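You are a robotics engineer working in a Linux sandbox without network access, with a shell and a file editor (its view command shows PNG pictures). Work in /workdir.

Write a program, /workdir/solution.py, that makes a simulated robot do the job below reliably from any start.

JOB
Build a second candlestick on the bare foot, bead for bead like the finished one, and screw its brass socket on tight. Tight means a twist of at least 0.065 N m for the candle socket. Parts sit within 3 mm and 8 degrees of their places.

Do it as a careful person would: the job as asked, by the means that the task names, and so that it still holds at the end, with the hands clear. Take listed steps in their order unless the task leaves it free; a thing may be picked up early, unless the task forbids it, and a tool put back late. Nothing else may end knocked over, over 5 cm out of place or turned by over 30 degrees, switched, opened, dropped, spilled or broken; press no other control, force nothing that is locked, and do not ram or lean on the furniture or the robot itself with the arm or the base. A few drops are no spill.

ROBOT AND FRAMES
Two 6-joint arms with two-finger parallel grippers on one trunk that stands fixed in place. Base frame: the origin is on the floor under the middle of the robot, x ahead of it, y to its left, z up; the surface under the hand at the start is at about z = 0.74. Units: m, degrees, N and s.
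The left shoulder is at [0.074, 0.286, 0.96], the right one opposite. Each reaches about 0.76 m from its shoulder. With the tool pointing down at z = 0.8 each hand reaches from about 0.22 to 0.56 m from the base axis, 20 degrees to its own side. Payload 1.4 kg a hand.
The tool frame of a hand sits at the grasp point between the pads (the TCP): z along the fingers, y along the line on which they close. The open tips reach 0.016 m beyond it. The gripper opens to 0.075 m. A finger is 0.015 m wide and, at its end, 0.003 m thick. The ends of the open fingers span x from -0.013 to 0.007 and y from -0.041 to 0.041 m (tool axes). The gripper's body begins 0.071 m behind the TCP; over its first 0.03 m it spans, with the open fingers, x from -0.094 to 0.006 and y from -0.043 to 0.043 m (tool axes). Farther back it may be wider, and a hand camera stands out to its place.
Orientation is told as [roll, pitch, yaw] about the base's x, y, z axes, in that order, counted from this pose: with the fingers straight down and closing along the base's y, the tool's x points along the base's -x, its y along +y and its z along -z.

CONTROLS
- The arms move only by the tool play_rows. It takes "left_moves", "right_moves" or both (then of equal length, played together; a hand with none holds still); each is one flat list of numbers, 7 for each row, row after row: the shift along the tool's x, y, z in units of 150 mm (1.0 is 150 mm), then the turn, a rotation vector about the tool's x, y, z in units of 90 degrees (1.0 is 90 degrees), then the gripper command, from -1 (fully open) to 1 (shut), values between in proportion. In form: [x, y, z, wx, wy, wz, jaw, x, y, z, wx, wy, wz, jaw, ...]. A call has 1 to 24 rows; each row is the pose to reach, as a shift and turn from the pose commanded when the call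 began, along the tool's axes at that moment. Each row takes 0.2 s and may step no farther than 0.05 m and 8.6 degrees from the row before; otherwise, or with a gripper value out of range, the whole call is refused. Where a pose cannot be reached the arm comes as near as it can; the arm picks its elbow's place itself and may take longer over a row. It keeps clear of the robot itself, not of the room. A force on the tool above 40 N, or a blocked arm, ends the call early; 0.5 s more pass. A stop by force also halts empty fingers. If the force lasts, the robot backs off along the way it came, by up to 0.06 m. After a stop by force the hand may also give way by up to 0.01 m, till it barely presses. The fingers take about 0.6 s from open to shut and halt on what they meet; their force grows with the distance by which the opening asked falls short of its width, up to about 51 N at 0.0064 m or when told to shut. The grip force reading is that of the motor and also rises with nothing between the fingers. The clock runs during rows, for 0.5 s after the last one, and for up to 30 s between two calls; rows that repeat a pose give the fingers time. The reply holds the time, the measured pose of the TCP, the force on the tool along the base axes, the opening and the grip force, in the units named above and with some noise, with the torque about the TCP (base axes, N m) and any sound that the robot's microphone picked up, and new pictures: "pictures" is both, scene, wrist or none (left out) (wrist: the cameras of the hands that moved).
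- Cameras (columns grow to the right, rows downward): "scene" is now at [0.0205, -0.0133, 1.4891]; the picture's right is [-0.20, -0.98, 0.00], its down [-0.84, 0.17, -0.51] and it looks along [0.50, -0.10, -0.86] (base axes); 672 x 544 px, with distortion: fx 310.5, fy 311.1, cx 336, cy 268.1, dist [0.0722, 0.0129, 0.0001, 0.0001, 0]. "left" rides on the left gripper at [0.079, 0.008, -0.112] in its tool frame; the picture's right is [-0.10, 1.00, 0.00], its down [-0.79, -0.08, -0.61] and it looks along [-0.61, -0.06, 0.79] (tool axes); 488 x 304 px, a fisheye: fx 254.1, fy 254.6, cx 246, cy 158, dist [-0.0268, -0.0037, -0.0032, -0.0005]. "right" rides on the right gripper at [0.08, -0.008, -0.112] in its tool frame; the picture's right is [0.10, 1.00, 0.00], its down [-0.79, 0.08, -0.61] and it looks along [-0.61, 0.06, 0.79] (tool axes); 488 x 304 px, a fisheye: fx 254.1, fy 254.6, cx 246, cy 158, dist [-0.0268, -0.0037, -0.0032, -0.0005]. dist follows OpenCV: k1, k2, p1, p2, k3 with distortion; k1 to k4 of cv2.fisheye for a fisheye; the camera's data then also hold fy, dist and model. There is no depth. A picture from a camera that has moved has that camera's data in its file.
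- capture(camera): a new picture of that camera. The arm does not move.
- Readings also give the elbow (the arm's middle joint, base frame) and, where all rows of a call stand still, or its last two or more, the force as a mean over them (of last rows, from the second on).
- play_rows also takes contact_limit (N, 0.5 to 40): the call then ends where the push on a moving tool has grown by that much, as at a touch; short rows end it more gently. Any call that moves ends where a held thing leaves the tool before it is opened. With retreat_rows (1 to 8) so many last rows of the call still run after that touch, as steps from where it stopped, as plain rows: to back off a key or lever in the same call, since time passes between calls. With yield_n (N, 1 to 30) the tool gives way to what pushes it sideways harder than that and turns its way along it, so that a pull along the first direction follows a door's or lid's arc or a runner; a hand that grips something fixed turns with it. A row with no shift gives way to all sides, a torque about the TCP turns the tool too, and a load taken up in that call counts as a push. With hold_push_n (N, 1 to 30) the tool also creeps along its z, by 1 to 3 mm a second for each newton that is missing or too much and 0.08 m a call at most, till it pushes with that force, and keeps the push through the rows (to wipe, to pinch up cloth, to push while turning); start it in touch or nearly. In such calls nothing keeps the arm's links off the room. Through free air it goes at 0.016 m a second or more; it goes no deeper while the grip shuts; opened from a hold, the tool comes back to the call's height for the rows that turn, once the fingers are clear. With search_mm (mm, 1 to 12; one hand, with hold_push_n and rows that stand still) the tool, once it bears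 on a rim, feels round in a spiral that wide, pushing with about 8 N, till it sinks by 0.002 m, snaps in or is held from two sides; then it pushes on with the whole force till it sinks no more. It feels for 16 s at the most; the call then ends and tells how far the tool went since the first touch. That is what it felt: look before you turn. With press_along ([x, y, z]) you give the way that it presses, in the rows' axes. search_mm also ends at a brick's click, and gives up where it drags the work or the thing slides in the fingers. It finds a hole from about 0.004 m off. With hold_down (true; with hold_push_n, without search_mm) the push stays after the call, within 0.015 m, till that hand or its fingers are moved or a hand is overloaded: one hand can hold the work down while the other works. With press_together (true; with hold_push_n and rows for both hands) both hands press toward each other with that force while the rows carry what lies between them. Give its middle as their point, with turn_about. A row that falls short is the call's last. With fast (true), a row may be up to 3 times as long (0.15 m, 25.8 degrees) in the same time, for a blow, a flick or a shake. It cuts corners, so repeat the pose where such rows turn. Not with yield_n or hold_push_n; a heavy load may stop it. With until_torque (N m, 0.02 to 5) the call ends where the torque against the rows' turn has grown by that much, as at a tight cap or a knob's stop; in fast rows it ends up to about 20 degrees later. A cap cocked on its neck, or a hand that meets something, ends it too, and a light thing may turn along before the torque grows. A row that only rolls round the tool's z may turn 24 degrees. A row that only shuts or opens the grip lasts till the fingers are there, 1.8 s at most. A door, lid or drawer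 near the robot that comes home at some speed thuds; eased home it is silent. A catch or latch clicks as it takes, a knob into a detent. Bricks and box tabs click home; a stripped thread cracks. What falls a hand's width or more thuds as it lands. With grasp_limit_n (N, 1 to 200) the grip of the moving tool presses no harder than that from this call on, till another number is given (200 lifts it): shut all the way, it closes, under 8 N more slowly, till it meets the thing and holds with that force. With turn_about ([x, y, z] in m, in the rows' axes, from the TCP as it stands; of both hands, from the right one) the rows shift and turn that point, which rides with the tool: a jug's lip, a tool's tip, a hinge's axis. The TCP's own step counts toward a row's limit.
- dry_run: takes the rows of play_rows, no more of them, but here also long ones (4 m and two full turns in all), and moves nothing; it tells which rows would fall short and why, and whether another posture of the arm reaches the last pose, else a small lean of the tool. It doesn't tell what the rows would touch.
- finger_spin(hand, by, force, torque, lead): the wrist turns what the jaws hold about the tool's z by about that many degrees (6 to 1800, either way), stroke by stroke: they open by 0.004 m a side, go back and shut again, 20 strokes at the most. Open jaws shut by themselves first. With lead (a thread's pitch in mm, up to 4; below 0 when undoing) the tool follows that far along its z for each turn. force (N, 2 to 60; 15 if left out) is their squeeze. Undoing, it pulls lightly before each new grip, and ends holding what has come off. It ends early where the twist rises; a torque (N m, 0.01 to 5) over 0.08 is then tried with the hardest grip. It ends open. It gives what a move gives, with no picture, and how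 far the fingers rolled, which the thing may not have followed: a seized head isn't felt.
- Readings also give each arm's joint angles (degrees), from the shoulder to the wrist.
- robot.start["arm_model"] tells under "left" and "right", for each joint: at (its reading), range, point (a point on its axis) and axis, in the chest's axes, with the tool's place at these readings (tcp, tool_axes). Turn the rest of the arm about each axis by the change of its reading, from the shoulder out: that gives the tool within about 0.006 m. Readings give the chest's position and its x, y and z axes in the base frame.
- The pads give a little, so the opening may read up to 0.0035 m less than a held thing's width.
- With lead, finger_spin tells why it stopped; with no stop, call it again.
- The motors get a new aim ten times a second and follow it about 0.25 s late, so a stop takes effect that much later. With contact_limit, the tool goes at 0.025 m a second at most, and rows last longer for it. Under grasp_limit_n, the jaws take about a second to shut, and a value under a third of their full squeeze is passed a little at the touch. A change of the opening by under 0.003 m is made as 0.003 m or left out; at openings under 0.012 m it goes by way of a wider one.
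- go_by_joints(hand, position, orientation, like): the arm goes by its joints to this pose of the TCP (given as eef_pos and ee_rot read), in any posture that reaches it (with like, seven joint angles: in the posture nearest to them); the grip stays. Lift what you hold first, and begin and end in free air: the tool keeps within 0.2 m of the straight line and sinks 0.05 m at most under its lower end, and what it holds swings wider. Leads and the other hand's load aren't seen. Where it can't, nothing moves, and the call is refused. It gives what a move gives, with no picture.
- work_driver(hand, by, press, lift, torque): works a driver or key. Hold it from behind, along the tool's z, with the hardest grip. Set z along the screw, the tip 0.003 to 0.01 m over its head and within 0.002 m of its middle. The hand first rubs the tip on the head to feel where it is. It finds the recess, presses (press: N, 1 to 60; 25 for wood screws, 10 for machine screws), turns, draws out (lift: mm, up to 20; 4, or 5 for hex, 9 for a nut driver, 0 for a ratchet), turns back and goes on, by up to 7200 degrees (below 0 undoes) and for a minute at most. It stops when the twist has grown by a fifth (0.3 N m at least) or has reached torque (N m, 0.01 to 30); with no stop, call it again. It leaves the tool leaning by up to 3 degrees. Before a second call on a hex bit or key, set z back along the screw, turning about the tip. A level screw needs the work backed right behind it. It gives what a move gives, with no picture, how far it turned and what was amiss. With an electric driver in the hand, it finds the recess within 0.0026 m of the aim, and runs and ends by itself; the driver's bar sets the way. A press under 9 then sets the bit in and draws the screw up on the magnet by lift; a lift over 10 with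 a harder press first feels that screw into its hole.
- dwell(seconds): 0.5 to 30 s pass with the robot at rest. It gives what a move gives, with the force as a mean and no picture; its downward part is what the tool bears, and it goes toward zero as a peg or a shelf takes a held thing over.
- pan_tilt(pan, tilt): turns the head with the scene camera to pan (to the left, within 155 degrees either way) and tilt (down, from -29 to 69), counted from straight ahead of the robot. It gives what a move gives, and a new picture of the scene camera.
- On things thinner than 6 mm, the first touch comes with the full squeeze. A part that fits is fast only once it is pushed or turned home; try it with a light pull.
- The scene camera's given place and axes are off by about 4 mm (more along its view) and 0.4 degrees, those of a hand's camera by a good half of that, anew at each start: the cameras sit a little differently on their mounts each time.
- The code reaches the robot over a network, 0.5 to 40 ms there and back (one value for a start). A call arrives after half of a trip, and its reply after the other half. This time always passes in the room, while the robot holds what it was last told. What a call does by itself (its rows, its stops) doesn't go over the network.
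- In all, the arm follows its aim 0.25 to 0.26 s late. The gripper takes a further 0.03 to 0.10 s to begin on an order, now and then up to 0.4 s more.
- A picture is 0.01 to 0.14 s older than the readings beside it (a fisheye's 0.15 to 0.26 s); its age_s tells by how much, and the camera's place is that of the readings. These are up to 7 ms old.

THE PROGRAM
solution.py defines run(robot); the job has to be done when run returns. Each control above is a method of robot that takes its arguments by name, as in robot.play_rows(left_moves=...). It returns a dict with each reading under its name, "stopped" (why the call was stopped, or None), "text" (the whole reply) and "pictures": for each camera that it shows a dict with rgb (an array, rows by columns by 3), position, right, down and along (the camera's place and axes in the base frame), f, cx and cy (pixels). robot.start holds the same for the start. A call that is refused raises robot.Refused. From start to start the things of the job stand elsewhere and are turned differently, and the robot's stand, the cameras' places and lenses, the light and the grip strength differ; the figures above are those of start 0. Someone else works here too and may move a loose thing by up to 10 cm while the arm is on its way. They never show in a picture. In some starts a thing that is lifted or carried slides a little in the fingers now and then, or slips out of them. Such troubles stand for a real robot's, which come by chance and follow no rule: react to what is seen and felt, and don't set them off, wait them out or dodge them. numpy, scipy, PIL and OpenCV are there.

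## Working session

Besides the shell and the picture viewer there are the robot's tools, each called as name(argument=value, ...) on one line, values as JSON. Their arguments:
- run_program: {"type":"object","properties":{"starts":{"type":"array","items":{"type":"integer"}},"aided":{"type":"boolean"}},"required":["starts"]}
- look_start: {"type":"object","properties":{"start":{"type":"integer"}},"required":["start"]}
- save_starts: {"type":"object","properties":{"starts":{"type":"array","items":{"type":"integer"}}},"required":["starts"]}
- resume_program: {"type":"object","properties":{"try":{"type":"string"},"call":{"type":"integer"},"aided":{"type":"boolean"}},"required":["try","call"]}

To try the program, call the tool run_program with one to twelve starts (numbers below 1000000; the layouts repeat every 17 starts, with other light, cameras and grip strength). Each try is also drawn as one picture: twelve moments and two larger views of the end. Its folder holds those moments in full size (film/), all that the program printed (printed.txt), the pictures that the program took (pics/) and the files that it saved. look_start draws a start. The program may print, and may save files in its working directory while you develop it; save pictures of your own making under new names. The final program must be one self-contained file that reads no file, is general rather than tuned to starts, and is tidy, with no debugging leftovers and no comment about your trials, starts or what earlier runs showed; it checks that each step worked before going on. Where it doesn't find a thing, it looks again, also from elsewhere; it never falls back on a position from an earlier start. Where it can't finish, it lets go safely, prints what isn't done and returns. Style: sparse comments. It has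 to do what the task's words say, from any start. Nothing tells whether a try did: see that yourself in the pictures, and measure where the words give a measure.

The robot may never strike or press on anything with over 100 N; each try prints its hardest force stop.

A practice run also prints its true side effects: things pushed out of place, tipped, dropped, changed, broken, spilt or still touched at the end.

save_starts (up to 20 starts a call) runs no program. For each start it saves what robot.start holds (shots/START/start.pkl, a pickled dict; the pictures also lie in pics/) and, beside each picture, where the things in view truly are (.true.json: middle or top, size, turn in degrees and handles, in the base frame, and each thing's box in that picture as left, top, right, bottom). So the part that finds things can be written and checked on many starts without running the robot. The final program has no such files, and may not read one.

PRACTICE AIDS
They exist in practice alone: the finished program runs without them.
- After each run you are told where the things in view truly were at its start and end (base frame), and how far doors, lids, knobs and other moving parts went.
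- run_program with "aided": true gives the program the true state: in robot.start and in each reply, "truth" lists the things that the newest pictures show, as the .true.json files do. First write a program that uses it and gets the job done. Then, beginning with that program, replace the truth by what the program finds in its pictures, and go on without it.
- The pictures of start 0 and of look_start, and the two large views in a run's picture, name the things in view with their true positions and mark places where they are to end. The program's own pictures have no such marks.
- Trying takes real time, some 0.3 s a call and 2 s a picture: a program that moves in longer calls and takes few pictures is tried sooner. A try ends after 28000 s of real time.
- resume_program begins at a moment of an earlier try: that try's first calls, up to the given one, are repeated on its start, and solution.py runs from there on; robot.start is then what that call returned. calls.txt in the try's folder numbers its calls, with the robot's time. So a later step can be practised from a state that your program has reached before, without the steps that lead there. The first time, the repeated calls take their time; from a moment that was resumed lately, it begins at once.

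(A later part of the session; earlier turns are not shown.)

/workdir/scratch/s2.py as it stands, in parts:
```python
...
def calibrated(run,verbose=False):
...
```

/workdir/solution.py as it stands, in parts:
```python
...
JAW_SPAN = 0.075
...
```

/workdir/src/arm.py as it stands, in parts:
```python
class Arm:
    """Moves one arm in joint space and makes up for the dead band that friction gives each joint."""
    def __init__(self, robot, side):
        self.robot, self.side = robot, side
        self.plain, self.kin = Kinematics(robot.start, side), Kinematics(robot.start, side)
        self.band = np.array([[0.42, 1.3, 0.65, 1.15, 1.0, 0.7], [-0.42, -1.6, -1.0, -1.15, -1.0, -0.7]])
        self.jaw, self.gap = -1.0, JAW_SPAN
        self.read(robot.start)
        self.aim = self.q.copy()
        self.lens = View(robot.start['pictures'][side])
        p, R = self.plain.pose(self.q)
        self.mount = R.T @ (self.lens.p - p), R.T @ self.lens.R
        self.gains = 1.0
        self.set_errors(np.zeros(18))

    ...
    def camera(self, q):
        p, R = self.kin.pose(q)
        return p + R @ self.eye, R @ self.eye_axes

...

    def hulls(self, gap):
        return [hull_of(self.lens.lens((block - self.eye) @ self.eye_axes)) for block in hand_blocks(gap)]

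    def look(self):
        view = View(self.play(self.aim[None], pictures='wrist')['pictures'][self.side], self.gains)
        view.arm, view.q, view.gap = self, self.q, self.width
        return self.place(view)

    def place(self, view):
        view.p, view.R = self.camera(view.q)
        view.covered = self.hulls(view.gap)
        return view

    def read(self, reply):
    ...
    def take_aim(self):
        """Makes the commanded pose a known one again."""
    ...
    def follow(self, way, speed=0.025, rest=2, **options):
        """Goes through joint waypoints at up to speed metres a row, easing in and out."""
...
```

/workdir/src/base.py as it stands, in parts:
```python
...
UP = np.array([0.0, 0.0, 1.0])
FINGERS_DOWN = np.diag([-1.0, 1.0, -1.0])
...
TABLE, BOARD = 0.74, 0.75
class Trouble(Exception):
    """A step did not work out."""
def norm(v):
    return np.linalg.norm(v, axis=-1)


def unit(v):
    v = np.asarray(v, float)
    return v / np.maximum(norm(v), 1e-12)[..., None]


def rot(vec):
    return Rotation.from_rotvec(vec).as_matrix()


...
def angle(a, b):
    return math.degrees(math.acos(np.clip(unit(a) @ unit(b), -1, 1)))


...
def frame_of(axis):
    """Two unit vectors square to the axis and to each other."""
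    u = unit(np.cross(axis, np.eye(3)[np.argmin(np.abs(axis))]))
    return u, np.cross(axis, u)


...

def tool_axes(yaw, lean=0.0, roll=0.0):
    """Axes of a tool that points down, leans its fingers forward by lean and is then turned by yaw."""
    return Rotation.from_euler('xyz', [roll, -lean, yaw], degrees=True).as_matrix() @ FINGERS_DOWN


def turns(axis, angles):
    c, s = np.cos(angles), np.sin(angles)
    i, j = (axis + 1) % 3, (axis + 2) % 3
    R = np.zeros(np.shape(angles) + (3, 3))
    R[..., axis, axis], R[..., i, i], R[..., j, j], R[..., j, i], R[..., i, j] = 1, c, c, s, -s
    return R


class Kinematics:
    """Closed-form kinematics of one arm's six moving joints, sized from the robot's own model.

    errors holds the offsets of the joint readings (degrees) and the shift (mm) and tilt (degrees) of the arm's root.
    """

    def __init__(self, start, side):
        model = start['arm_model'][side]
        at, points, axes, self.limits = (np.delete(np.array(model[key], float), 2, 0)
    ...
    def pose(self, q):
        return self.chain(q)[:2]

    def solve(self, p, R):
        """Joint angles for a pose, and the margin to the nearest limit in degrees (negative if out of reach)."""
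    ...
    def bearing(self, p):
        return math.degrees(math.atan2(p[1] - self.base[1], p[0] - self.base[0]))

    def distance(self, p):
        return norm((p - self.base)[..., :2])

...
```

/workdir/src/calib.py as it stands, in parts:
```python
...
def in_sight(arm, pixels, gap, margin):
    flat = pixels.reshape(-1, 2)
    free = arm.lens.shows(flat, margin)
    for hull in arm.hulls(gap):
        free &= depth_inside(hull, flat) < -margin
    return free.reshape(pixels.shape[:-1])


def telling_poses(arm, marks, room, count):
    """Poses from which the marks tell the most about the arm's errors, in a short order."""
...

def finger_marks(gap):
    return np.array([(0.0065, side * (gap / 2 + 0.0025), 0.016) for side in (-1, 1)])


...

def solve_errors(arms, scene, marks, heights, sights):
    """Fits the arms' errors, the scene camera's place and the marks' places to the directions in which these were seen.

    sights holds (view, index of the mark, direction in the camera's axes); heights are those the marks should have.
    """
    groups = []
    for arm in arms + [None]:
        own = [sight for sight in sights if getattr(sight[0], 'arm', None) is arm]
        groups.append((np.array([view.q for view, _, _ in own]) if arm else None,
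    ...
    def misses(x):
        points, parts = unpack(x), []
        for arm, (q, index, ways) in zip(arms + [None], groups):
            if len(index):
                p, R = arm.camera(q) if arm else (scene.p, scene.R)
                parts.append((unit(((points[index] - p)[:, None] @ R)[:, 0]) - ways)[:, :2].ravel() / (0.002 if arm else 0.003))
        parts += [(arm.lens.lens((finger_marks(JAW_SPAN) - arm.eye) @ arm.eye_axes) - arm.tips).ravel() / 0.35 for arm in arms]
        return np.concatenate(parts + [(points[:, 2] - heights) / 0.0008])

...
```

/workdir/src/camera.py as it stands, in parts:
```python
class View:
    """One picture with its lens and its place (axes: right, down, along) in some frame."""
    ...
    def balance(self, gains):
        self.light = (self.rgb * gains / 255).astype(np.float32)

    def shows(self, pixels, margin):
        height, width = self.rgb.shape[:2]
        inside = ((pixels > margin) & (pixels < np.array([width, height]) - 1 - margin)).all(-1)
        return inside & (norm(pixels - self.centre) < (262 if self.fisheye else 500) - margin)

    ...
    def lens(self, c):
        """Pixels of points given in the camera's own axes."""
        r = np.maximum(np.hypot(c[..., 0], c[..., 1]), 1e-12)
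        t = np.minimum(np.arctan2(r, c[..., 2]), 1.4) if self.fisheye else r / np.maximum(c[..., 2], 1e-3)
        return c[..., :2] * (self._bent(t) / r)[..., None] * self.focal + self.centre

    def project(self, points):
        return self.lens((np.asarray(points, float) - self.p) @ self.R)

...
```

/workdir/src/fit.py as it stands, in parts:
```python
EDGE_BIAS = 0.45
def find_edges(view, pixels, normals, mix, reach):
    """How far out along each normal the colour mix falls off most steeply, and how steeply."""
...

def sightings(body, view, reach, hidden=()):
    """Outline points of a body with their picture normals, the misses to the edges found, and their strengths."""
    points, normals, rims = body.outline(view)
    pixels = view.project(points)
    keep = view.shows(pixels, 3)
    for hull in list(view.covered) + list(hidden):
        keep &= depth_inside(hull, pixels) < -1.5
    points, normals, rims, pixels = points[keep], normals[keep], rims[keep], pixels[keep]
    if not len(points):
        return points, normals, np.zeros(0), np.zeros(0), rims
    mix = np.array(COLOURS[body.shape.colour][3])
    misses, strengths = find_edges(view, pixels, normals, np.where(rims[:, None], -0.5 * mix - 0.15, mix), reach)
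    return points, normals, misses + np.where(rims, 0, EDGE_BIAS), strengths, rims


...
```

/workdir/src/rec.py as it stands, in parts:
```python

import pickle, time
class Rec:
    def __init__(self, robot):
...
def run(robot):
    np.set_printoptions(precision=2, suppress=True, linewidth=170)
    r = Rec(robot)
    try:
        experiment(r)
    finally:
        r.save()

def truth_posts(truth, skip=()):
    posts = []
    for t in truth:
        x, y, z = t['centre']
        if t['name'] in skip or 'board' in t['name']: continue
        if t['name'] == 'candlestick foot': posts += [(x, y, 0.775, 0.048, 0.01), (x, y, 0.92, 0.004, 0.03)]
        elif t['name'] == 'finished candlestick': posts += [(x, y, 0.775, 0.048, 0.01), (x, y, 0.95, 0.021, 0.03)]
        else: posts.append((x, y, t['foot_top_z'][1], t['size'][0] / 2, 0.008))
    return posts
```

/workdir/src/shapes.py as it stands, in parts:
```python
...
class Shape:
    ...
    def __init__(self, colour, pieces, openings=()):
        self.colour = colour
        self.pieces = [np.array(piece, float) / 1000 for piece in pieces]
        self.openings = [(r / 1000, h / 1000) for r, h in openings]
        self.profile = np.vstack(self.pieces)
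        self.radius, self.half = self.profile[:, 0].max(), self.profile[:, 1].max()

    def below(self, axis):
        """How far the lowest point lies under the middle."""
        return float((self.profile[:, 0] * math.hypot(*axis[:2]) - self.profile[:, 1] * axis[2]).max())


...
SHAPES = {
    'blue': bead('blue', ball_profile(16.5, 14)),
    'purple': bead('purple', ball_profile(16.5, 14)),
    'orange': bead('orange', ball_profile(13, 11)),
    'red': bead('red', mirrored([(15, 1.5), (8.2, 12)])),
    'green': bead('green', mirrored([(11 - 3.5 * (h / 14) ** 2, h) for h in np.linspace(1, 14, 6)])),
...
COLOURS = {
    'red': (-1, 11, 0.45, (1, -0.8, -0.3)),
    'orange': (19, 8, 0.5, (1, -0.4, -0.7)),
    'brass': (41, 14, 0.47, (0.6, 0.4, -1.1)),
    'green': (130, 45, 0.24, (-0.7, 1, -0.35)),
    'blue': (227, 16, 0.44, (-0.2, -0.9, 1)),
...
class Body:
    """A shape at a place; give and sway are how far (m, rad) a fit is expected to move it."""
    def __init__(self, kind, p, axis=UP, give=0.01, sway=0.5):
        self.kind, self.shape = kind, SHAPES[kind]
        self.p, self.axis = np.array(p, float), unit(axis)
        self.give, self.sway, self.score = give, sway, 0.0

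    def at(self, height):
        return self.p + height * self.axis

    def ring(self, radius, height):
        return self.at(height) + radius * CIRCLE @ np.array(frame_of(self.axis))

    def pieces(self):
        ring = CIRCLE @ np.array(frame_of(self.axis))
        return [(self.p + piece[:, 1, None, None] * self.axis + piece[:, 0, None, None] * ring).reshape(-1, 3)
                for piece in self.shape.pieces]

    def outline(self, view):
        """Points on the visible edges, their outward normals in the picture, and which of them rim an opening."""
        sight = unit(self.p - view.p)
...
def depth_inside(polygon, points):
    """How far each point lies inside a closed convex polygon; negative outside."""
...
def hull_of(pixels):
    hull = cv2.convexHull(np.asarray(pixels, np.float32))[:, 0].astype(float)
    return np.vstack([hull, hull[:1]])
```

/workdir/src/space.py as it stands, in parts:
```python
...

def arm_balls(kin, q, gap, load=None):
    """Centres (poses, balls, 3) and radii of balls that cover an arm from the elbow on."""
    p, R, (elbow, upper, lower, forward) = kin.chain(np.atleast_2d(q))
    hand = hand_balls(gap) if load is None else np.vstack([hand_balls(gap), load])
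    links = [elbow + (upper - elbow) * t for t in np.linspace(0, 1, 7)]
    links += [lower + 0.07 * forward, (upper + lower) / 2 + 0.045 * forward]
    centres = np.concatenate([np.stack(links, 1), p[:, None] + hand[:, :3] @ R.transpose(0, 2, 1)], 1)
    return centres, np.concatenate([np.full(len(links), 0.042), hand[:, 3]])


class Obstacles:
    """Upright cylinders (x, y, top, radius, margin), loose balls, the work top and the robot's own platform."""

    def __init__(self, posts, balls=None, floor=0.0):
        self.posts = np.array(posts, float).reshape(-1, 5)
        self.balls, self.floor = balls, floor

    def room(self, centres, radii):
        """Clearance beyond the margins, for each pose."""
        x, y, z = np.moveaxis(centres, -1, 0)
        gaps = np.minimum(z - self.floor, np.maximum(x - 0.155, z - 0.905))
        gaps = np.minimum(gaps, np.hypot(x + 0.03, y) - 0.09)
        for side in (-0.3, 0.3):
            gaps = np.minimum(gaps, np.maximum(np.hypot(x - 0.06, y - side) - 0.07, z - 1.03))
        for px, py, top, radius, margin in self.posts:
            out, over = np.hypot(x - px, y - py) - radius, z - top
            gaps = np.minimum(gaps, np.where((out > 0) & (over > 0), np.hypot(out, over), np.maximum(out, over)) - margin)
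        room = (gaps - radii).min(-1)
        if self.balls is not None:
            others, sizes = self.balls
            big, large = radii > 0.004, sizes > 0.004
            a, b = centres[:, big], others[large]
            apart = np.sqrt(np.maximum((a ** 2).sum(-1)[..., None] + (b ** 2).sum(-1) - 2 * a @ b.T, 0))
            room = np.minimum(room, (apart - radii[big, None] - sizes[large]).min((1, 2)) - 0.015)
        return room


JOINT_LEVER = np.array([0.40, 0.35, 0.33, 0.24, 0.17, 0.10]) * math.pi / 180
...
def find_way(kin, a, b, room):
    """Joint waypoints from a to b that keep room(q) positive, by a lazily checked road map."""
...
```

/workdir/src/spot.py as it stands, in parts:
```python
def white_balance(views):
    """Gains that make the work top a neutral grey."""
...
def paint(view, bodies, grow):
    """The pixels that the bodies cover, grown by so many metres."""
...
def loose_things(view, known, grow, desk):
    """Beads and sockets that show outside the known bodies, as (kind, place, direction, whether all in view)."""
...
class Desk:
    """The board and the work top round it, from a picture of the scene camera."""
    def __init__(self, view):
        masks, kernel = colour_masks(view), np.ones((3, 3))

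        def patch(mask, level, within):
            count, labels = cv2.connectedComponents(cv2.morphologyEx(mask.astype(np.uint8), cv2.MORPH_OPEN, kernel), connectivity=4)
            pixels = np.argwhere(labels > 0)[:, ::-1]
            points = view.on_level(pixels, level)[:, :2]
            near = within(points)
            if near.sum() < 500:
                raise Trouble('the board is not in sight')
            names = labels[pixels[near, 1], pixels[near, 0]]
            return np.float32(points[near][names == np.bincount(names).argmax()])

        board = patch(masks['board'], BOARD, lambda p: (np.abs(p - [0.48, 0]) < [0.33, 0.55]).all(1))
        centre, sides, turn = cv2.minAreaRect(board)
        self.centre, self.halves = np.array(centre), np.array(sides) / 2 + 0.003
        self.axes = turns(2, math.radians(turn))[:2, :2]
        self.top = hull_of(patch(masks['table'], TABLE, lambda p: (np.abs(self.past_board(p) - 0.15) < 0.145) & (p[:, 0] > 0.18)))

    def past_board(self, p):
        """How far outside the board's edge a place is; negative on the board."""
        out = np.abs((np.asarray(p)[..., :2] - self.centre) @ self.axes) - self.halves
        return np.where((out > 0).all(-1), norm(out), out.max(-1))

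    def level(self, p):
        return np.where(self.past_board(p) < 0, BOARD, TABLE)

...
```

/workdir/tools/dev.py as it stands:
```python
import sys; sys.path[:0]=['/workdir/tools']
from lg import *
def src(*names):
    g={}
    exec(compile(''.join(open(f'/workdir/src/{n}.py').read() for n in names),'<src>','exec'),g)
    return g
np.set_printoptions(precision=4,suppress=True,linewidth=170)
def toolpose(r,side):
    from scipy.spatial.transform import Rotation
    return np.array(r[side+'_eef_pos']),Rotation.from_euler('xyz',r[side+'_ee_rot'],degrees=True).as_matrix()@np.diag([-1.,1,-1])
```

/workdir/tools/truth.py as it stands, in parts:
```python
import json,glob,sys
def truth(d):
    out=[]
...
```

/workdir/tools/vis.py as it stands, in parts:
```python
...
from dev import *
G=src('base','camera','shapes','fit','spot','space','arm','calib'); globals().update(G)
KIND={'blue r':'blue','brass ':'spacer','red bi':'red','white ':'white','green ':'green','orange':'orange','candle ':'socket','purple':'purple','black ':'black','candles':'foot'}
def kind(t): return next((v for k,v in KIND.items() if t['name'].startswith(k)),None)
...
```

View /workdir/scratch/m.png

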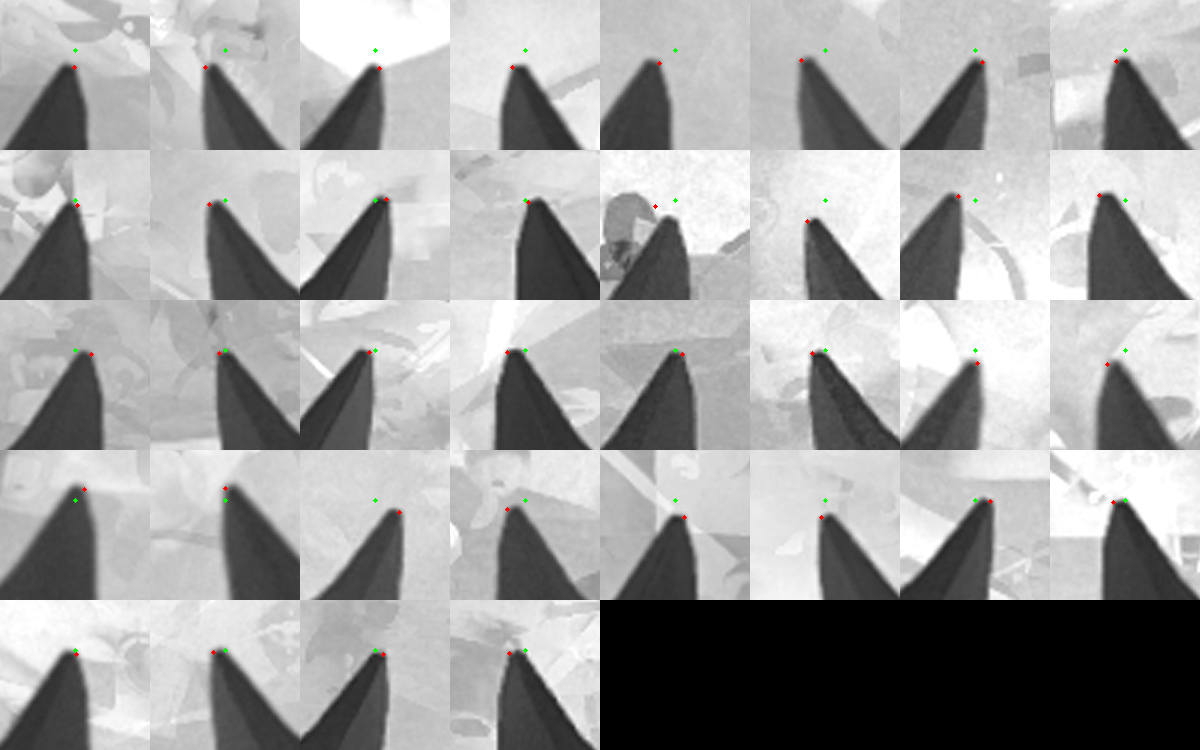

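```bash
cd /workdir && python3 - <<'E'
import re
s=open('src/calib.py').read()
a=s.index('def finger_marks'); b=s.index('def solve_errors')
s=s[:a]+'''FINGERTIPS = np.array([(0.0052, -0.039, 0.0155), (0.0052, 0.039, 0.0155)])


def find_fingertips(arm, views):
    """Pixels of the two open fingertips, from pictures with changing backgrounds."""
    shades = np.array([view.light.max(2) / np.median(view.light.max(2)[:120]) for view in views])
    grey = np.sort(np.minimum(shades, 1), 0)[-2].astype(np.float32)
    steps, found = np.arange(-24, 24, 0.2, dtype=np.float32), []
    for guess in np.float32(arm.lens.lens((FINGERTIPS - arm.mount[0]) @ arm.mount[1])):
        patch = cv2.remap(grey, *np.meshgrid(guess[0] + steps, guess[1] + steps), cv2.INTER_CUBIC)
        dark = patch < (np.percentile(patch[-30:], 10) + np.median(patch[:70])) / 2
        labels = cv2.connectedComponents(dark.astype(np.uint8))[1]
        rows, columns = np.nonzero(labels == np.bincount(labels[-10:][dark[-10:]]).argmax())
        end = rows[12]
        found.append(guess + [steps[columns[rows < end + 14]].mean(), steps[end]])
    return np.array(found)


'''+s[b:]
s=s.replace('finger_marks(JAW_SPAN)','FINGERTIPS')
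open('src/calib.py','w').write(s)
E
cat > scratch/s3.py <<'E'
import sys; sys.path.insert(0,'/workdir/scratch')
from s2 import *
D=[]
for d in sorted(glob.glob('runs/013_*')):
    arms=calibrated(d[5:],True)[0]
    for a in arms:
        nom=a.lens.lens((FINGERTIPS-a.mount[0])@a.mount[1])
        D.append(np.r_[(a.tips-nom).ravel(),a.errors[12:15]]); print('    ',a.side[0],(a.tips-nom).ravel())
D=np.array(D); print(D.mean(0),D.std(0), (D[:,2]-D[:,0]).std())
E
python3 scratch/s3.py
```

```text
102 69 res 0.74 mean [ 3.6 -4.3  0.3] sd [0.9 0.7 1.2] 1.3s [1.4 1.  0.5] [ 2.8 -0.7  0.4] [-0.8  0.9  0.2 -0.7 -1.8  1.3  0.6 -0.3 -0.1  0.1 -0.9  0.1]
     l [-4.7  3.  -2.5  2.8]
     r [-2.5  3.4  0.3  3.4]
103 58 res 0.77 mean [ 3.6 -1.  -0.8] sd [0.5 1.1 1.8] 1.2s [-2.5  3.1  5.7] [ 1.2 -0.9  0.5] [-0.6  0.   0.6 -0.  -1.7  0.1  3.4  3.5 -2.3  0.4 -0.6  0.1]
     l [-10.    1.8  -3.9   0.8]
     r [-1.3  1.4  1.5  0.8]
104 73 res 1.03 mean [ 2.4  2.7 -0.1] sd [1.2 1.  0.6] 1.2s [-0.2  1.5 -1.4] [-4.8 -0.2  4.2] [ 1.   0.3 -0.7  1.   4.  -4.6  4.8 -4.9  3.3  0.4  0.7 -0.1]
     l [-3.9 -0.8 -1.1 -1.6]
     r [ 0.  -3.2  5.9 -2.2]
105 61 res 1.01 mean [ 2.2 -2.7 -1. ] sd [2.  1.7 1.7] 1.2s [3.5 2.2 0.6] [-1.3  4.4  1.1] [ 0.5  0.  -0.8 -2.   0.6 -1.8 -9.1 -1.5 -7.1  0.7 -1.3 -0.1]
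     l [-4.2  3.8 -1.9  4. ]
     r [-9.7 -4.  -4.  -4. ]
107 79 res 1.01 mean [ 6.7  0.1 -0.8] sd [1.4 1.4 1.7] 1.2s [ 0.2 -0.1 -2.1] [-0.8  3.  -0.5] [  0.5   0.4   1.1  -5.9   1.7  -1.9 -13.7  -0.3   4.3  -0.1  -0.7  -0. ]
     l [ 0.9 -1.6  2.  -2. ]
     r [-5.9 -2.4 -1.3 -2. ]
110 84 res 0.96 mean [ 0.2 -5.  -0.3] sd [0.5 0.6 1.9] 1.2s [-1.2 -0.5 -0.7] [ 2.5  0.7 -1.1] [  0.6   1.4  -0.9  -3.9  -1.4   1.6 -14.3   5.7   3.4   0.2  -0.6  -0.1]
     l [-2.  -1.2 -0.2 -1.6]
     r [-3.1  1.8 -1.2  2.4]
113 89 res 0.95 mean [-0.9  2.5  0.3] sd [1.4 0.7 1.2] 1.2s [-4.6 -0.9  1.6] [ 6.8 -0.3 -7.3] [ 0.  -0.8  1.7  0.8  0.4  1.3  7.6 -1.  -1.8  1.1 -0.9 -0. ]
     l [-1.6 -6.4  4.2 -6.8]
     r [ 4.2  1.  -1.3  0.6]
114 71 res 0.88 mean [1.3 2.7 0.1] sd [2.  1.3 1.7] 1.2s [ 2.5 -0.8  0.3] [ 0.9 -1.3 -4.2] [-1.3  1.7  0.5  1.7 -2.2  6.9  9.3  4.8  2.4  0.2 -1.2  0.1]
     l [-1.5  3.2  2.8  2.6]
     r [ 1.2 -2.2  0.7 -1.8]
116 87 res 0.97 mean [-2.1 -1.  -0.1] sd [0.9 1.  1. ] 1.2s [-1.7  1.7  0.5] [ 2.1  0.4 -3.9] [-0.3  0.8 -0.1 -0.1 -1.3 -0.4 -3.3  2.5 -4.1  0.3 -1.3  0. ]
     l [-4.1 -1.4 -0.  -2.4]
     r [-1.  -1.6 -0.6 -1.6]
[-2.7 -0.3 -0.  -0.5  0.4  0.7 -0.3] [3.5 2.8 2.5 2.8 2.8 1.6 2.9] 2.757554827846894
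```

```bash
cd /workdir && sed -i 's/(0.0052, -0.039, 0.0155), (0.0052, 0.039, 0.0155)/(0.0052, -0.0397, 0.0155), (0.0052, 0.0397, 0.0155)/' src/calib.py && cat > scratch/s4.py <<'E'
import sys; sys.path.insert(0,'/workdir/tools')
from vis import *
from truth import truth
for n in range(17):
    T=truth('shots/%d'%n); b=[t for t in T if 'board' in t['name']][0]; f=[t for t in T if kind(t)=='foot']
    s='L%d board %.2f %.2f y%.0f '%(n,*b['centre'][:2],b['yaw'])
    if f: c=np.array(f[0]['centre']); s+='foot %.3f %.3f z%.3f t%.0f dL %.2f dR %.2f |'%(*c,f[0]['tilt'],norm(c[:2]-[.06,.3]),norm(c[:2]-[.06,-.3]))
    for t in T:
        c=np.array(t['centre']); d=min(norm(c[:2]-[.06,.3]),norm(c[:2]-[.06,-.3]))
        if kind(t) not in(None,'foot') and (t['tilt']>3 or d>.55): s+=' %s(%.3f %.3f %.4f t%.0f d%.2f)'%(kind(t),*c,t['tilt'],d)
    print(s,len(T))
print(T[0])
E
python3 scratch/s4.py
```

```text
L0 board 0.42 -0.10 y-92 foot 0.493 -0.074 z0.834 t0 dL 0.57 dR 0.49 | red(0.258 -0.185 0.7520 t180 d0.23) socket(0.533 -0.222 0.7610 t49 d0.48) 13
L1 board 0.41 0.05 y-90 foot 0.313 -0.026 z0.834 t0 dL 0.41 dR 0.37 | blue(0.253 0.164 0.7570 t112 d0.24) spacer(0.311 0.301 0.7510 t40 d0.25) 13
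L2 board 0.50 0.05 y-88 foot 0.589 0.094 z0.834 t0 dL 0.57 dR 0.66 | white(0.633 -0.002 0.7460 t0 d0.65) green(0.541 -0.240 0.7540 t180 d0.48) 13
L3 board 0.36 -0.05 y-90 foot 0.461 -0.050 z0.834 t0 dL 0.53 dR 0.47 | blue(0.233 -0.268 0.7570 t67 d0.18) white(0.255 0.069 0.7540 t42 d0.30) spacer(0.252 -0.175 0.7510 t35 d0.23) orange(0.228 0.166 0.7530 t112 d0.21) 13
L4 board 0.46 0.04 y-90 foot 0.504 0.038 z0.834 t0 dL 0.52 dR 0.56 | white(0.353 0.252 0.7530 t33 d0.30) 13
L5 board 0.52 -0.01 y-87 foot 0.563 -0.009 z0.834 t0 dL 0.59 dR 0.58 | blue(0.409 -0.131 0.7560 t16 d0.39) spacer(0.445 0.243 0.7510 t33 d0.39) red(0.612 0.081 0.7620 t0 d0.59) white(0.403 0.138 0.7530 t40 d0.38) 13
L6 board 0.51 -0.08 y-89 foot 0.561 -0.064 z0.834 t0 dL 0.62 dR 0.55 | spacer(0.574 0.015 0.7550 t0 d0.59) white(0.441 0.171 0.7540 t42 d0.40) 13
L7 board 0.41 -0.00 y-87 foot 0.427 0.003 z0.834 t0 dL 0.47 dR 0.48 | spacer(0.295 -0.035 0.7510 t33 d0.35) socket(0.533 -0.139 0.7600 t9 d0.50) 13
L8 board 0.41 0.05 y-90 foot 0.545 0.097 z0.831 t10 dL 0.53 dR 0.63 | spacer(0.469 -0.209 0.7520 t43 d0.42) orange(0.260 -0.101 0.7510 t180 d0.28) 13
L9 board 0.47 -0.05 y-94 foot 0.341 -0.056 z0.832 t12 dL 0.45 dR 0.37 | blue(0.444 -0.352 0.7540 t180 d0.39) spacer(0.347 -0.155 0.7520 t45 d0.32) socket(0.568 0.043 0.7690 t0 d0.57) 13
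L10 board 0.42 -0.05 y-92 foot 0.503 -0.124 z0.834 t0 dL 0.61 dR 0.48 | socket(0.300 -0.039 0.7600 t5 d0.35) 13
L11 board 0.35 0.03 y-93 foot 0.433 -0.126 z0.834 t0 dL 0.57 dR 0.41 | 13
L12 board 0.51 -0.01 y-92 foot 0.432 0.265 z0.832 t12 dL 0.37 dR 0.68 | spacer(0.400 0.005 0.7510 t33 d0.45) green(0.633 0.052 0.7510 t90 d0.62) orange(0.615 -0.086 0.7610 t0 d0.59) 13
L13 board 0.38 0.03 y-85 foot 0.394 0.033 z0.834 t0 dL 0.43 dR 0.47 | spacer(0.256 0.048 0.7500 t29 d0.32) spacer(0.277 -0.130 0.7520 t44 d0.28) 13
L14 board 0.47 -0.07 y-88 foot 0.576 -0.045 z0.834 t0 dL 0.62 dR 0.58 | blue(0.277 -0.207 0.7570 t45 d0.24) 13
L15 board 0.52 0.05 y-90 foot 0.597 0.080 z0.834 t0 dL 0.58 dR 0.66 | blue(0.360 0.262 0.7540 t180 d0.30) spacer(0.401 0.137 0.7510 t33 d0.38) green(0.608 -0.134 0.7640 t0 d0.57) 13
L16 board 0.37 -0.09 y-89 foot 0.412 -0.091 z0.834 t0 dL 0.53 dR 0.41 | spacer(0.256 0.126 0.7530 t56 d0.26) spacer(0.263 -0.262 0.7510 t35 d0.21) 13
{'name': 'candlestick foot', 'centre': [0.412, -0.091, 0.834], 'size': [0.096, 0.096, 0.168], 'yaw': -89.0, 'tilt': 0, 'foot_top_z': [0.75, 0.918], 'box': [124, 129, 172, 184]}
```

```bash
cd /workdir && cat > scratch/s4.py <<'E'
import sys; sys.path.insert(0,'/workdir/scratch')
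from s2 import *
for d in sorted(glob.glob('runs/013_*')):
    arms,v,desk,views,F,marks,known=calibrated(d[5:])
    T=truth('shots/%d'%(int(d.split('start')[1])%17)); b=[t for t in T if 'board' in t['name']][0]
    E=np.array([min(((m-t['centre']) for t in T if kind(t)==f[0]),key=norm) for f,m in zip(F,marks)]); g=np.median(E,0)[:2]
    A=turns(2,math.radians(b['yaw']))[:2,:2]; h=np.array(b['size'][:2])/2
    out=[]
    for a in ([-.7,-1],[.7,-1],[-.7,1],[.7,1],[-1,0],[1,0]):
        out.append(desk.past_board(np.array(b['centre'][:2])+A@(h*a)+g)*1000)
    print(d[-3:],b['yaw'],b['size'],np.array(out))
E
python3 scratch/s4.py
```

```text
102 -92.0 [0.5, 0.21, 0.01] [ 2.   3.   0.6 -0.4  1.5  2.1]
103 -90.0 [0.5, 0.21, 0.01] [ 0.   3.2  2.7 -0.4  0.7  1.8]
104 -88.0 [0.5, 0.21, 0.01] [ 5.2 -0.  -1.8  3.4  0.4  1.7]
105 -90.0 [0.5, 0.21, 0.01] [5.3 0.1 0.9 6.1 2.2 1.8]
107 -87.0 [0.5, 0.21, 0.01] [-1.4  1.6  2.9 -0.  -0.4 -0.6]
110 -90.0 [0.5, 0.21, 0.01] [2.1 0.6 3.5 5.  1.4 2.5]
113 -93.0 [0.5, 0.21, 0.01] [2.9 3.9 1.9 0.9 3.1 2.4]
114 -92.0 [0.5, 0.21, 0.01] [-0.   5.   4.3 -0.7  1.   2.3]
116 -88.0 [0.5, 0.21, 0.01] [1.7 3.6 3.3 1.4 0.7 2.5]
```

```bash
cd /workdir && python3 - <<'E'
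s=open('src/base.py').read()
a=s.index('def tool_axes'); b=s.index('def turns'); c=s.index('class Kinematics')
s=s[:a]+s[b:c]+'''def tool_axes(yaw, lean=0.0, roll=0.0):
    """Axes of a tool that points down, leans its fingers forward by lean and is then turned by yaw."""
    return turns(2, np.radians(yaw)) @ turns(1, -np.radians(lean)) @ turns(0, np.radians(roll)) @ FINGERS_DOWN


'''+s[c:]
open('src/base.py','w').write(s)

s=open('src/shapes.py').read()
s=s.replace('''        self.radius, self.half = self.profile[:, 0].max(), self.profile[:, 1].max()
''','''        self.radius, self.half = self.profile[:, 0].max(), self.profile[:, 1].max()
        self.size = float(norm(self.profile).max())
        sole = self.profile[self.profile[:, 1] < 1e-4 - self.half, 0].max()
        self.topple = math.degrees(math.atan2(sole, self.half))
''')
s=s.replace('''        self.give, self.sway, self.score = give, sway, 0.0

''','''        self.give, self.sway, self.score = give, sway, 0.0
        self.examined = False

    def moved(self, p, R):
        """The same body seen from a frame in which its present frame lies at p, R."""
        return Body(self.kind, p + R @ self.p, R @ self.axis, self.give, self.sway)

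    def tilt(self):
        tilt = angle(self.axis, UP)
        return tilt if self.kind in ('socket', 'foot') else min(tilt, 180 - tilt)

    def lowest(self):
        return self.p[2] - self.shape.below(self.axis)

''')
open('src/shapes.py','w').write(s)

s=open('src/fit.py').read()
a=s.index('def sightings')
s=s[:a]+'''def sightings(body, view, reach, others=()):
    """Outline points of a body with their picture normals, the misses to the edges found, and their strengths."""
    points, normals, rims = body.outline(view)
    pixels = view.project(points)
    keep = view.shows(pixels, 3)
    for hull in view.covered:
        keep &= depth_inside(hull, pixels) < -1.5
    for other in others:
        sight = other.p - view.p
        if sight @ view.R[:, 2] > 0.04:
            behind = norm(points - view.p) > norm(sight) - other.shape.half * abs(unit(sight) @ other.axis)
            keep &= ~behind | (depth_inside(hull_of(view.project(np.vstack(other.pieces()))), pixels) < -1.5)
    points, normals, rims, pixels = points[keep], normals[keep], rims[keep], pixels[keep]
    if not len(points):
        return points, normals, np.zeros(0), np.zeros(0), rims
    mix = np.array(COLOURS[body.shape.colour][3])
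    misses, strengths = find_edges(view, pixels, normals, np.where(rims[:, None], -0.5 * mix - 0.15, mix), reach)
    return points, normals, misses + np.where(rims, 0, EDGE_BIAS), strengths, rims


def fit(body, views, reaches=(5, 3, 2, 1.5), ties=(), others=()):
    """Moves a body till its outline lies on the edges in the views.

    Each tie (direction, value, give) says how far along that direction its middle is known to lie.
    """
    start, upright = body.p.copy(), body.axis.copy()
    for reach in reaches:
        tilts, rows, wanted, trust = np.array(frame_of(body.axis)), [], [], []
        for view in views:
            points, normals, misses, strengths, rims = sightings(body, view, reach, others)
            if len(points) < 5:
                continue
            moves = [np.broadcast_to(e, points.shape) for e in np.eye(3)] + [np.cross(t, points - body.p) for t in tilts]
            pixels = view.project(points)
            slopes = [((view.project(points + 1e-5 * m) - pixels) * normals).sum(1) / 1e-5 for m in moves]
            rows.append(np.stack(slopes + [~rims, rims], 1))
            wanted.append(misses)
            trust.append(np.minimum(strengths / (0.5 * np.percentile(strengths, 70) + 0.004), 1) ** 2)
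        if not rows:
            body.score = 0.0
            return body
        rows, wanted, trust = np.vstack(rows), np.concatenate(wanted), np.concatenate(trust)
        stiff = 1 / np.array([body.give] * 3 + [body.sway] * 2 + [0.15, 0.4])
        prior = np.vstack([np.diag(stiff)] + [np.append(way, np.zeros(4)) / give for way, _, give in ties])
        pull = np.concatenate([stiff * np.concatenate([start - body.p, tilts @ np.cross(body.axis, upright), [0, 0]]),
                               [(value - way @ body.p) / give for way, value, give in ties]])
        step = np.zeros(7)
        for scale in np.array([1.0, 0.6, 0.4, 0.3]) * reach:
            weight = trust / (1 + ((wanted - rows @ step) / scale) ** 2) ** 2 / 0.8 ** 2
            step = np.linalg.solve(rows.T * weight @ rows + prior.T @ prior, rows.T @ (weight * wanted) + prior.T @ pull)
        body.p, body.axis = body.p + step[:3], rot(step[3:5] @ tilts) @ body.axis
        body.score = float(np.mean(trust * np.exp(-0.5 * ((wanted - rows @ step) / 0.6) ** 2)))
    return body
'''
open('src/fit.py','w').write(s)
s=open('src/spot.py').read()
s=s.replace('np.array(sides) / 2 + 0.003','np.array(sides) / 2 + 0.005')
open('src/spot.py','w').write(s)
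E
cat tools/close.py | head -60
```

```text
import sys; sys.path[:0]=['/workdir/tools']
from dev import *
globals().update(src('base','camera'))
L=load('009_start4'); st=L[0][2]
offs={'left':np.array([0,3.2,-2.5,2.75,3.1,-4]),'right':np.array([-1.85,1.2,-1.9,2.3,-2.85,-3.5])}
V=[]
for n,kw,r,t in L:
    if 'target' in kw:
        side=list(r['pictures'])[0]; v=View(r['pictures'][side]); k=Kinematics(st,side)
        p,R=toolpose(r,side); p2,R2=k.pose(k.solve(p,R)[0]+offs[side])
        v.p,v.R=p2+R2@R.T@(v.p-p),R2@R.T@v.R
        V.append((kw['target'][0],kw['target'][1],v))
def rect(v,c,half=0.035,res=0.0002):
    d=unit(c-v.p); u=unit(np.cross(d,UP)); w=np.cross(d,u)
    g=np.arange(-half,half,res); U,W=np.meshgrid(g,g)
    px=v.project(c+U[...,None]*u+W[...,None]*w).astype(np.float32)
    return cv2.remap((255*(v.rgb/255.)**0.75).astype(np.uint8),px[...,0],px[...,1],cv2.INTER_CUBIC)
if __name__=='__main__':
    sheet([rect(v,c) for n,c,v in V],5,labels=['%d d=%.0f el=%.0f'%(i,norm(c-v.p)*1000,90-angle(v.p-c,UP)) for i,(n,c,v) in enumerate(V)])
```

```bash
cd /workdir && python3 - <<'E'
s=open('src/space.py').read()
a=s.index('class Obstacles'); b=s.index('        gaps = np.minimum(gaps, np.hypot(x + 0.03')
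s=s[:a]+'''class Obstacles:
    """Upright cylinders (x, y, top, radius, margin), the other arm's balls, the ground and the robot's own trunk."""

    def __init__(self, posts, balls, over_ground):
        self.posts, self.balls, self.over_ground = np.array(posts, float).reshape(-1, 5), balls, over_ground

    def room(self, centres, radii):
        """Clearance beyond the margins, for each pose."""
        x, y, z = np.moveaxis(centres, -1, 0)
        gaps = np.minimum(self.over_ground(centres), np.maximum(x - 0.155, z - 0.905))
'''+s[b:]
open('src/space.py','w').write(s)

s=open('src/arm.py').read()
s=s.replace('''        self.gains = 1.0
        self.set_errors''','''        self.gains, self.held = 1.0, None
        self.set_errors''')
s=s.replace('''    def hulls(self, gap):''','''    def balls(self, q, gap=None, held=None):
        held = held or self.held
        return arm_balls(self.kin, q, gap or self.gap, held and load_balls(held))

    def hulls(self, gap):''')
s=s.replace('''        view.arm, view.q, view.gap = self, self.q, self.width
''','''        view.arm, view.q, view.gap = self, self.q, self.width
''')
open('src/arm.py','w').write(s)
s=open('src/space.py').read()
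s=s.replace('''def arm_balls(''','''def load_balls(body):
    if body.kind != 'foot':
        return np.append(body.p, body.shape.size)[None]
    return np.array([[*p, 0.011] for p in body.ring(0.039, -0.077)[::4]] + [[*body.at(h), 0.018] for h in (-0.066, -0.04, -0.01)])


def arm_balls(''')
open('src/space.py','w').write(s)
E
cat > src/bench.py <<'E'


BOSS, TIP = -0.062, 0.084


class Bench:
    """What is known to stand and lie on the work top."""

    def __init__(self):
        self.things, self.stack = [], []
        self.foot = self.model = self.desk = None

    def top(self):
        return BOSS + sum(2 * SHAPES[kind].half for kind in self.stack)

    def threaded(self):
        tops = BOSS + np.cumsum([2 * SHAPES[kind].half for kind in self.stack])
        return [Body(kind, self.foot.at(top - SHAPES[kind].half), self.foot.axis) for kind, top in zip(self.stack, tops)]

    def stands(self):
        return [self.foot, self.model, Body('stack', self.model.p, self.model.axis)] + self.threaded()

    def update(self, view):
        """Takes in a picture of the scene camera; what has stayed in place keeps its known pose."""
        self.desk = self.desk or Desk(view)
        places = stands(view, self.desk)
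        if len(places) < 2:
            raise Trouble('the two feet are not both in sight')
        known = [self.model, self.foot]
        if self.foot:
            places = min(places, places[::-1], key=lambda ps: sum(norm(p - body.p) for p, body in zip(ps, known)))
        self.model, self.foot = (body if body and norm((body.at(-0.079) - p)[:2]) < 0.009 else Body('foot', p + 0.077 * UP)
                                 for body, p in zip(known, places))
        behind = paint(view, self.stands(), 0.012) | ~view.free
        old, self.things = self.things, []
        for kind, p, _, _ in loose_things(view, self.stands(), 0.004, self.desk):
            same = [body for body in old if body.kind == kind and norm((body.p - p)[:2]) < body.shape.radius * 0.9]
            self.things.append(same[0] if same else Body(kind, p))
            old = [body for body in old if body not in same]
        for body in old:
            column, row = np.clip(view.project(body.p).astype(int), 0, np.array(behind.shape[::-1]) - 1)
            self.things += [body] if behind[row, column] else []

    def add_from(self, view):
        """Takes in things that only a hand's camera shows."""
        for kind, p, _, whole in loose_things(view, self.stands() + self.things, 0.012, self.desk):
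            self.things += [Body(kind, p)] if whole and norm(p - view.p) < 0.4 else []

    def posts(self, low, tall, skip=()):
        """Cylinders round the things, with a margin for the low ones and one for the tall ones."""
        posts = [(*body.p[:2], body.p[2] + body.shape.below(-body.axis),
                  body.shape.radius if body.examined and body.tilt() < 5 else body.shape.size, low)
                 for body in self.things if body not in skip]
        for stand in (self.foot, self.model):
            if stand in skip:
                continue
            slope = norm(stand.axis[:2]) if stand.examined else 0.2 * (abs(self.desk.past_board(stand.p)) < 0.05)
            posts += [(*stand.at(h)[:2], stand.at(h)[2] + r * slope, r, low) for r, h in ((0.048, -0.078), (0.03, -0.071))]
            for h in (-0.04, 0.0, 0.04, TIP if stand is self.foot else 0.113):
                radius = 0.021 if stand is self.model else 0.017 if h < self.top() + 0.04 else 0.004
                posts.append((*stand.at(h)[:2], stand.at(h)[2], radius + slope * (0.04 if stand.examined else h + TIP), tall))
        return posts

    def over_ground(self, points, leaning=None):
        """Height over the table and the board, which lies wholly behind the lower face of a disc that leans on it."""
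        z = points[..., 2]
        gap = np.minimum(z - TABLE, np.hypot(np.maximum(self.desk.past_board(points) - 0.003, 0), np.maximum(z - BOARD, 0)))
        if leaning:
            axis = leaning.axis * np.sign(leaning.axis[2])
            gap = np.maximum(gap, np.minimum(z - leaning.lowest(), (points - leaning.p) @ axis + leaning.shape.half))
        return gap
E
cat > src/job.py <<'E'


class Job:
    def __init__(self, robot):
        self.robot, self.bench = robot, Bench()
        self.arms = [Arm(robot, 'left'), Arm(robot, 'right')]
        self.rng = np.random.default_rng(0)
        self.doubt = 0.03

    def obstacles(self, arm, low, tall, skip=(), over_ground=None):
        other = self.arms[1 - self.arms.index(arm)]
        centres, radii = other.balls(other.q)
        return Obstacles(self.bench.posts(low + self.doubt, tall + self.doubt, skip), (centres[0], radii),
                         over_ground or (lambda points: points[..., 2] - BOARD - low - self.doubt))

    def room(self, arm, low=0.012, tall=0.022, skip=()):
        obstacles = self.obstacles(arm, low, tall, skip)
        return lambda q: obstacles.room(*arm.balls(q))

    def travel(self, arm, goal, **options):
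        other = self.arms[1 - self.arms.index(arm)]
        if not other.parked:
            self.park(other)
        way = find_way(arm.kin, arm.q, goal, self.room(arm))
        if way is None:
            raise Trouble('the %s arm finds no free way' % arm.side)
        arm.parked = False
        return arm.follow(way, **options)

    def park(self, arm):
        if not arm.parked:
            way = [arm.q, arm.home] if self.bench.foot is None else find_way(arm.kin, arm.q, arm.home, self.room(arm))
            if way is None:
                raise Trouble('the %s arm finds no way back' % arm.side)
            arm.follow(way, 0.035, rest=0)
            arm.parked = True

    def scene_view(self, picture):
        view = View(picture, self.gains)
        view.p, view.R = self.scene.p, self.scene.R
        return view

    def survey(self):
        for arm in self.arms:
            self.park(arm)
        self.bench.update(self.scene_view(self.robot.capture(camera='scene')['pictures']['scene']))

    def get_bearings(self):
        """Looks over the work top and learns how far the arms' readings and the cameras' places are off."""
        for arm in self.arms:
            arm.take_aim()
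            self.park(arm)
        picture = self.robot.pan_tilt(pan=0, tilt=58)['pictures']['scene']
        self.gains = white_balance([View(picture)])
        scene, bench = View(picture, self.gains), self.bench
        self.scene, scene.given = scene, (scene.p, scene.R)
        bench.update(scene)
        found = [thing for thing in loose_things(scene, bench.stands(), 0.004, bench.desk) if thing[0] != 'socket']
        if len(found) < 4:
            raise Trouble('too few beads are in sight')
        marks = np.array([p for _, p, _, _ in found])
        heights = np.array([bench.desk.level(p) + SHAPES[kind].half for kind, p, _, _ in found])
        views = []
        for arm in self.arms:
            own = []
            for q in telling_poses(arm, marks, self.room(arm), 7):
                self.travel(arm, q, speed=0.035)
                own.append(arm.look())
            arm.gains = white_balance(own)
            for view in own:
                view.balance(arm.gains)
            arm.tips = find_fingertips(arm, own)
            views += own
        for grow, near in ((0.015, 0.045), (0.004, 0.012)):
            sights = [(scene, i, way) for i, (_, _, way, _) in enumerate(found)]
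            for view in views:
                for kind, p, way, whole in loose_things(view.arm.place(view), bench.stands(), grow, bench.desk):
                    misses = [norm(mark - p) if thing[0] == kind else 1 for thing, mark in zip(found, marks)]
                    sights += [(view, int(np.argmin(misses)), way)] if whole and min(misses) < near else []
            marks, miss = solve_errors(self.arms, scene, marks, heights, sights)
            bench = self.bench = Bench()
            bench.update(scene)
        note('calibration', len(sights), miss, [(b.kind, b.p) for b in bench.things])
        if miss > 2.5:
            raise Trouble('the cameras do not agree')
        self.doubt = 0.0

    def vantage(self, arm, points, distance, dip, unlike=(), behind=()):
        """A pose from which the points show from about that distance and dip, along another line than those given."""
        centre, room = points.mean(0), self.room(arm)
        poses, costs, sights = [], [], []
        for _ in range(500):
            R = tool_axes(arm.kin.bearing(centre) + self.rng.uniform(-75, 75), 62 - dip + self.rng.uniform(-20, 35))
            sight = R @ arm.eye_axes @ unit([self.rng.uniform(-0.4, 0.4), self.rng.uniform(-0.42, 0.1), 1])
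            far = distance * self.rng.uniform(0.9, 1.8)
            q, margin = arm.kin.solve(centre - far * sight - R @ arm.eye, R)
            if margin > 4:
                poses.append(q), sights.append(far * sight)
                costs.append(3 * far / distance + abs(90 - angle(sight, -UP) - dip) / 15 + 2 * norm((q - arm.q) * JOINT_LEVER)
                             + sum(max(0, 35 - angle(sight, other)) for other in unlike) / 10)
        if not poses:
            raise Trouble('the %s arm cannot look there' % arm.side)
        poses, sights = np.array(poses), np.array(sights)
        lines = centre - sights[:, None] * np.linspace(0.2, 1, 12)[:, None]
        screens = Obstacles(self.bench.posts(-0.01, 0.0, behind), None, lambda points: np.ones(points.shape[:-1]))
        costs = np.array(costs) + 6 * (screens.room(lines, 0.018 * np.linspace(1, 0.2, 12)) < 0)
        costs += 20 * (1 - in_sight(arm, arm.pixels(poses, points[None]), arm.gap, 8).mean(1)) + 100 * (room(poses) < 0.002)
        if costs.min() > 100:
            raise Trouble('the %s arm cannot look there' % arm.side)
        return poses[costs.argmin()]

    def look_at(self, arm, body, distance, dip, earlier=()):
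        if body.kind == 'foot':
            points = np.vstack([body.ring(0.03, -0.08)[::18], [body.at(h) for h in np.linspace(-0.06, 0.11, 7)]])
        else:
            points = body.p + np.vstack([np.eye(3), -np.eye(3)]) * body.shape.size * 1.2
        self.travel(arm, self.vantage(arm, points, distance, dip, [body.p - view.p for view in earlier], [body]), speed=0.03)
        return arm.look()

    def nearest_arm(self, p):
        return min(self.arms, key=lambda arm: arm.kin.distance(p))
E
python3 - <<'E'
s=open('/workdir/src/arm.py').read()
s=s.replace('''        self.gains, self.held = 1.0, None
''','''        self.gains, self.held, self.parked = 1.0, None, False
        out = 1 if side == 'left' else -1
        self.home = self.plain.solve(np.array([0.22, 0.48 * out, 1.0]), tool_axes(30 * out, 10))[0]
''')
open('/workdir/src/arm.py','w').write(s)
s=open('/workdir/src/rec.py').read()
s=s[:s.index('def truth_posts')]
s=s.replace("import pickle, time\n","""import pickle, time, traceback
NOTES = []
def note(*a):
    r = note.robot
    t = next((x[2]['time'] for x in r.log[::-1] if 'time' in x[2]), 0)
    print('[%d %.0fs]' % (len(r.log), t), *[round(x, 4) if isinstance(x, float) else x for x in a], file=note.out, flush=True)
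def tag(name, **data):
    note.robot.log[-1] = note.robot.log[-1][:3] + (name,)
    note.robot.log.append(('data', data, {}, name))
""").replace("    r = Rec(robot)\n","    r = note.robot = Rec(robot); note.out = open('notes.txt', 'w')\n").replace("precision=2","precision=4")
s=s.replace("    finally:","    except Exception:\n        note(traceback.format_exc()); print(traceback.format_exc()[-300:])\n    finally:")
open('/workdir/src/rec.py','w').write(s)
E
cat > mk.sh <<'E'
#!/bin/sh
cd /workdir/src; cat base.py camera.py shapes.py fit.py spot.py space.py arm.py calib.py bench.py job.py rec.py ../scratch/$1.py > ../solution.py; python3 -m py_compile ../solution.py
E
cat > scratch/e9.py <<'E'

def experiment(robot):
    job = Job(robot); job.get_bearings(); job.survey(); b = job.bench
    tag('errors', errors=[a.errors for a in job.arms], gains=[a.gains for a in job.arms], desk=vars(b.desk), bodies=[(x.kind, x.p) for x in [b.model, b.foot] + b.things])
    todo = [b.model, b.foot] + [t for t in b.things if t.kind not in ('black', 'purple')]
    for arm in job.arms[::-1]:
        for body in sorted([t for t in todo if job.nearest_arm(t.p) is arm], key=lambda t: t.p[1]):
            views = []
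            for dist, dip in ((0.22, 20), (0.22, 35)) if body is b.model else ((0.22, 30), (0.22, 50)) if body is b.foot else ((0.16, 42), (0.17, 60)):
                try: views.append(job.look_at(arm, body, dist, dip, views))
                except Trouble as e: print(body.kind, e); continue
                tag('close', index=([b.model, b.foot] + b.things).index(body))
    job.survey()
E
./mk.sh e9; sed -i "s/G=src('base','camera','shapes','fit','spot','space','arm','calib')/G=src('base','camera','shapes','fit','spot','space','arm','calib','bench','job')/" tools/vis.py
```

```text
(no output)
```

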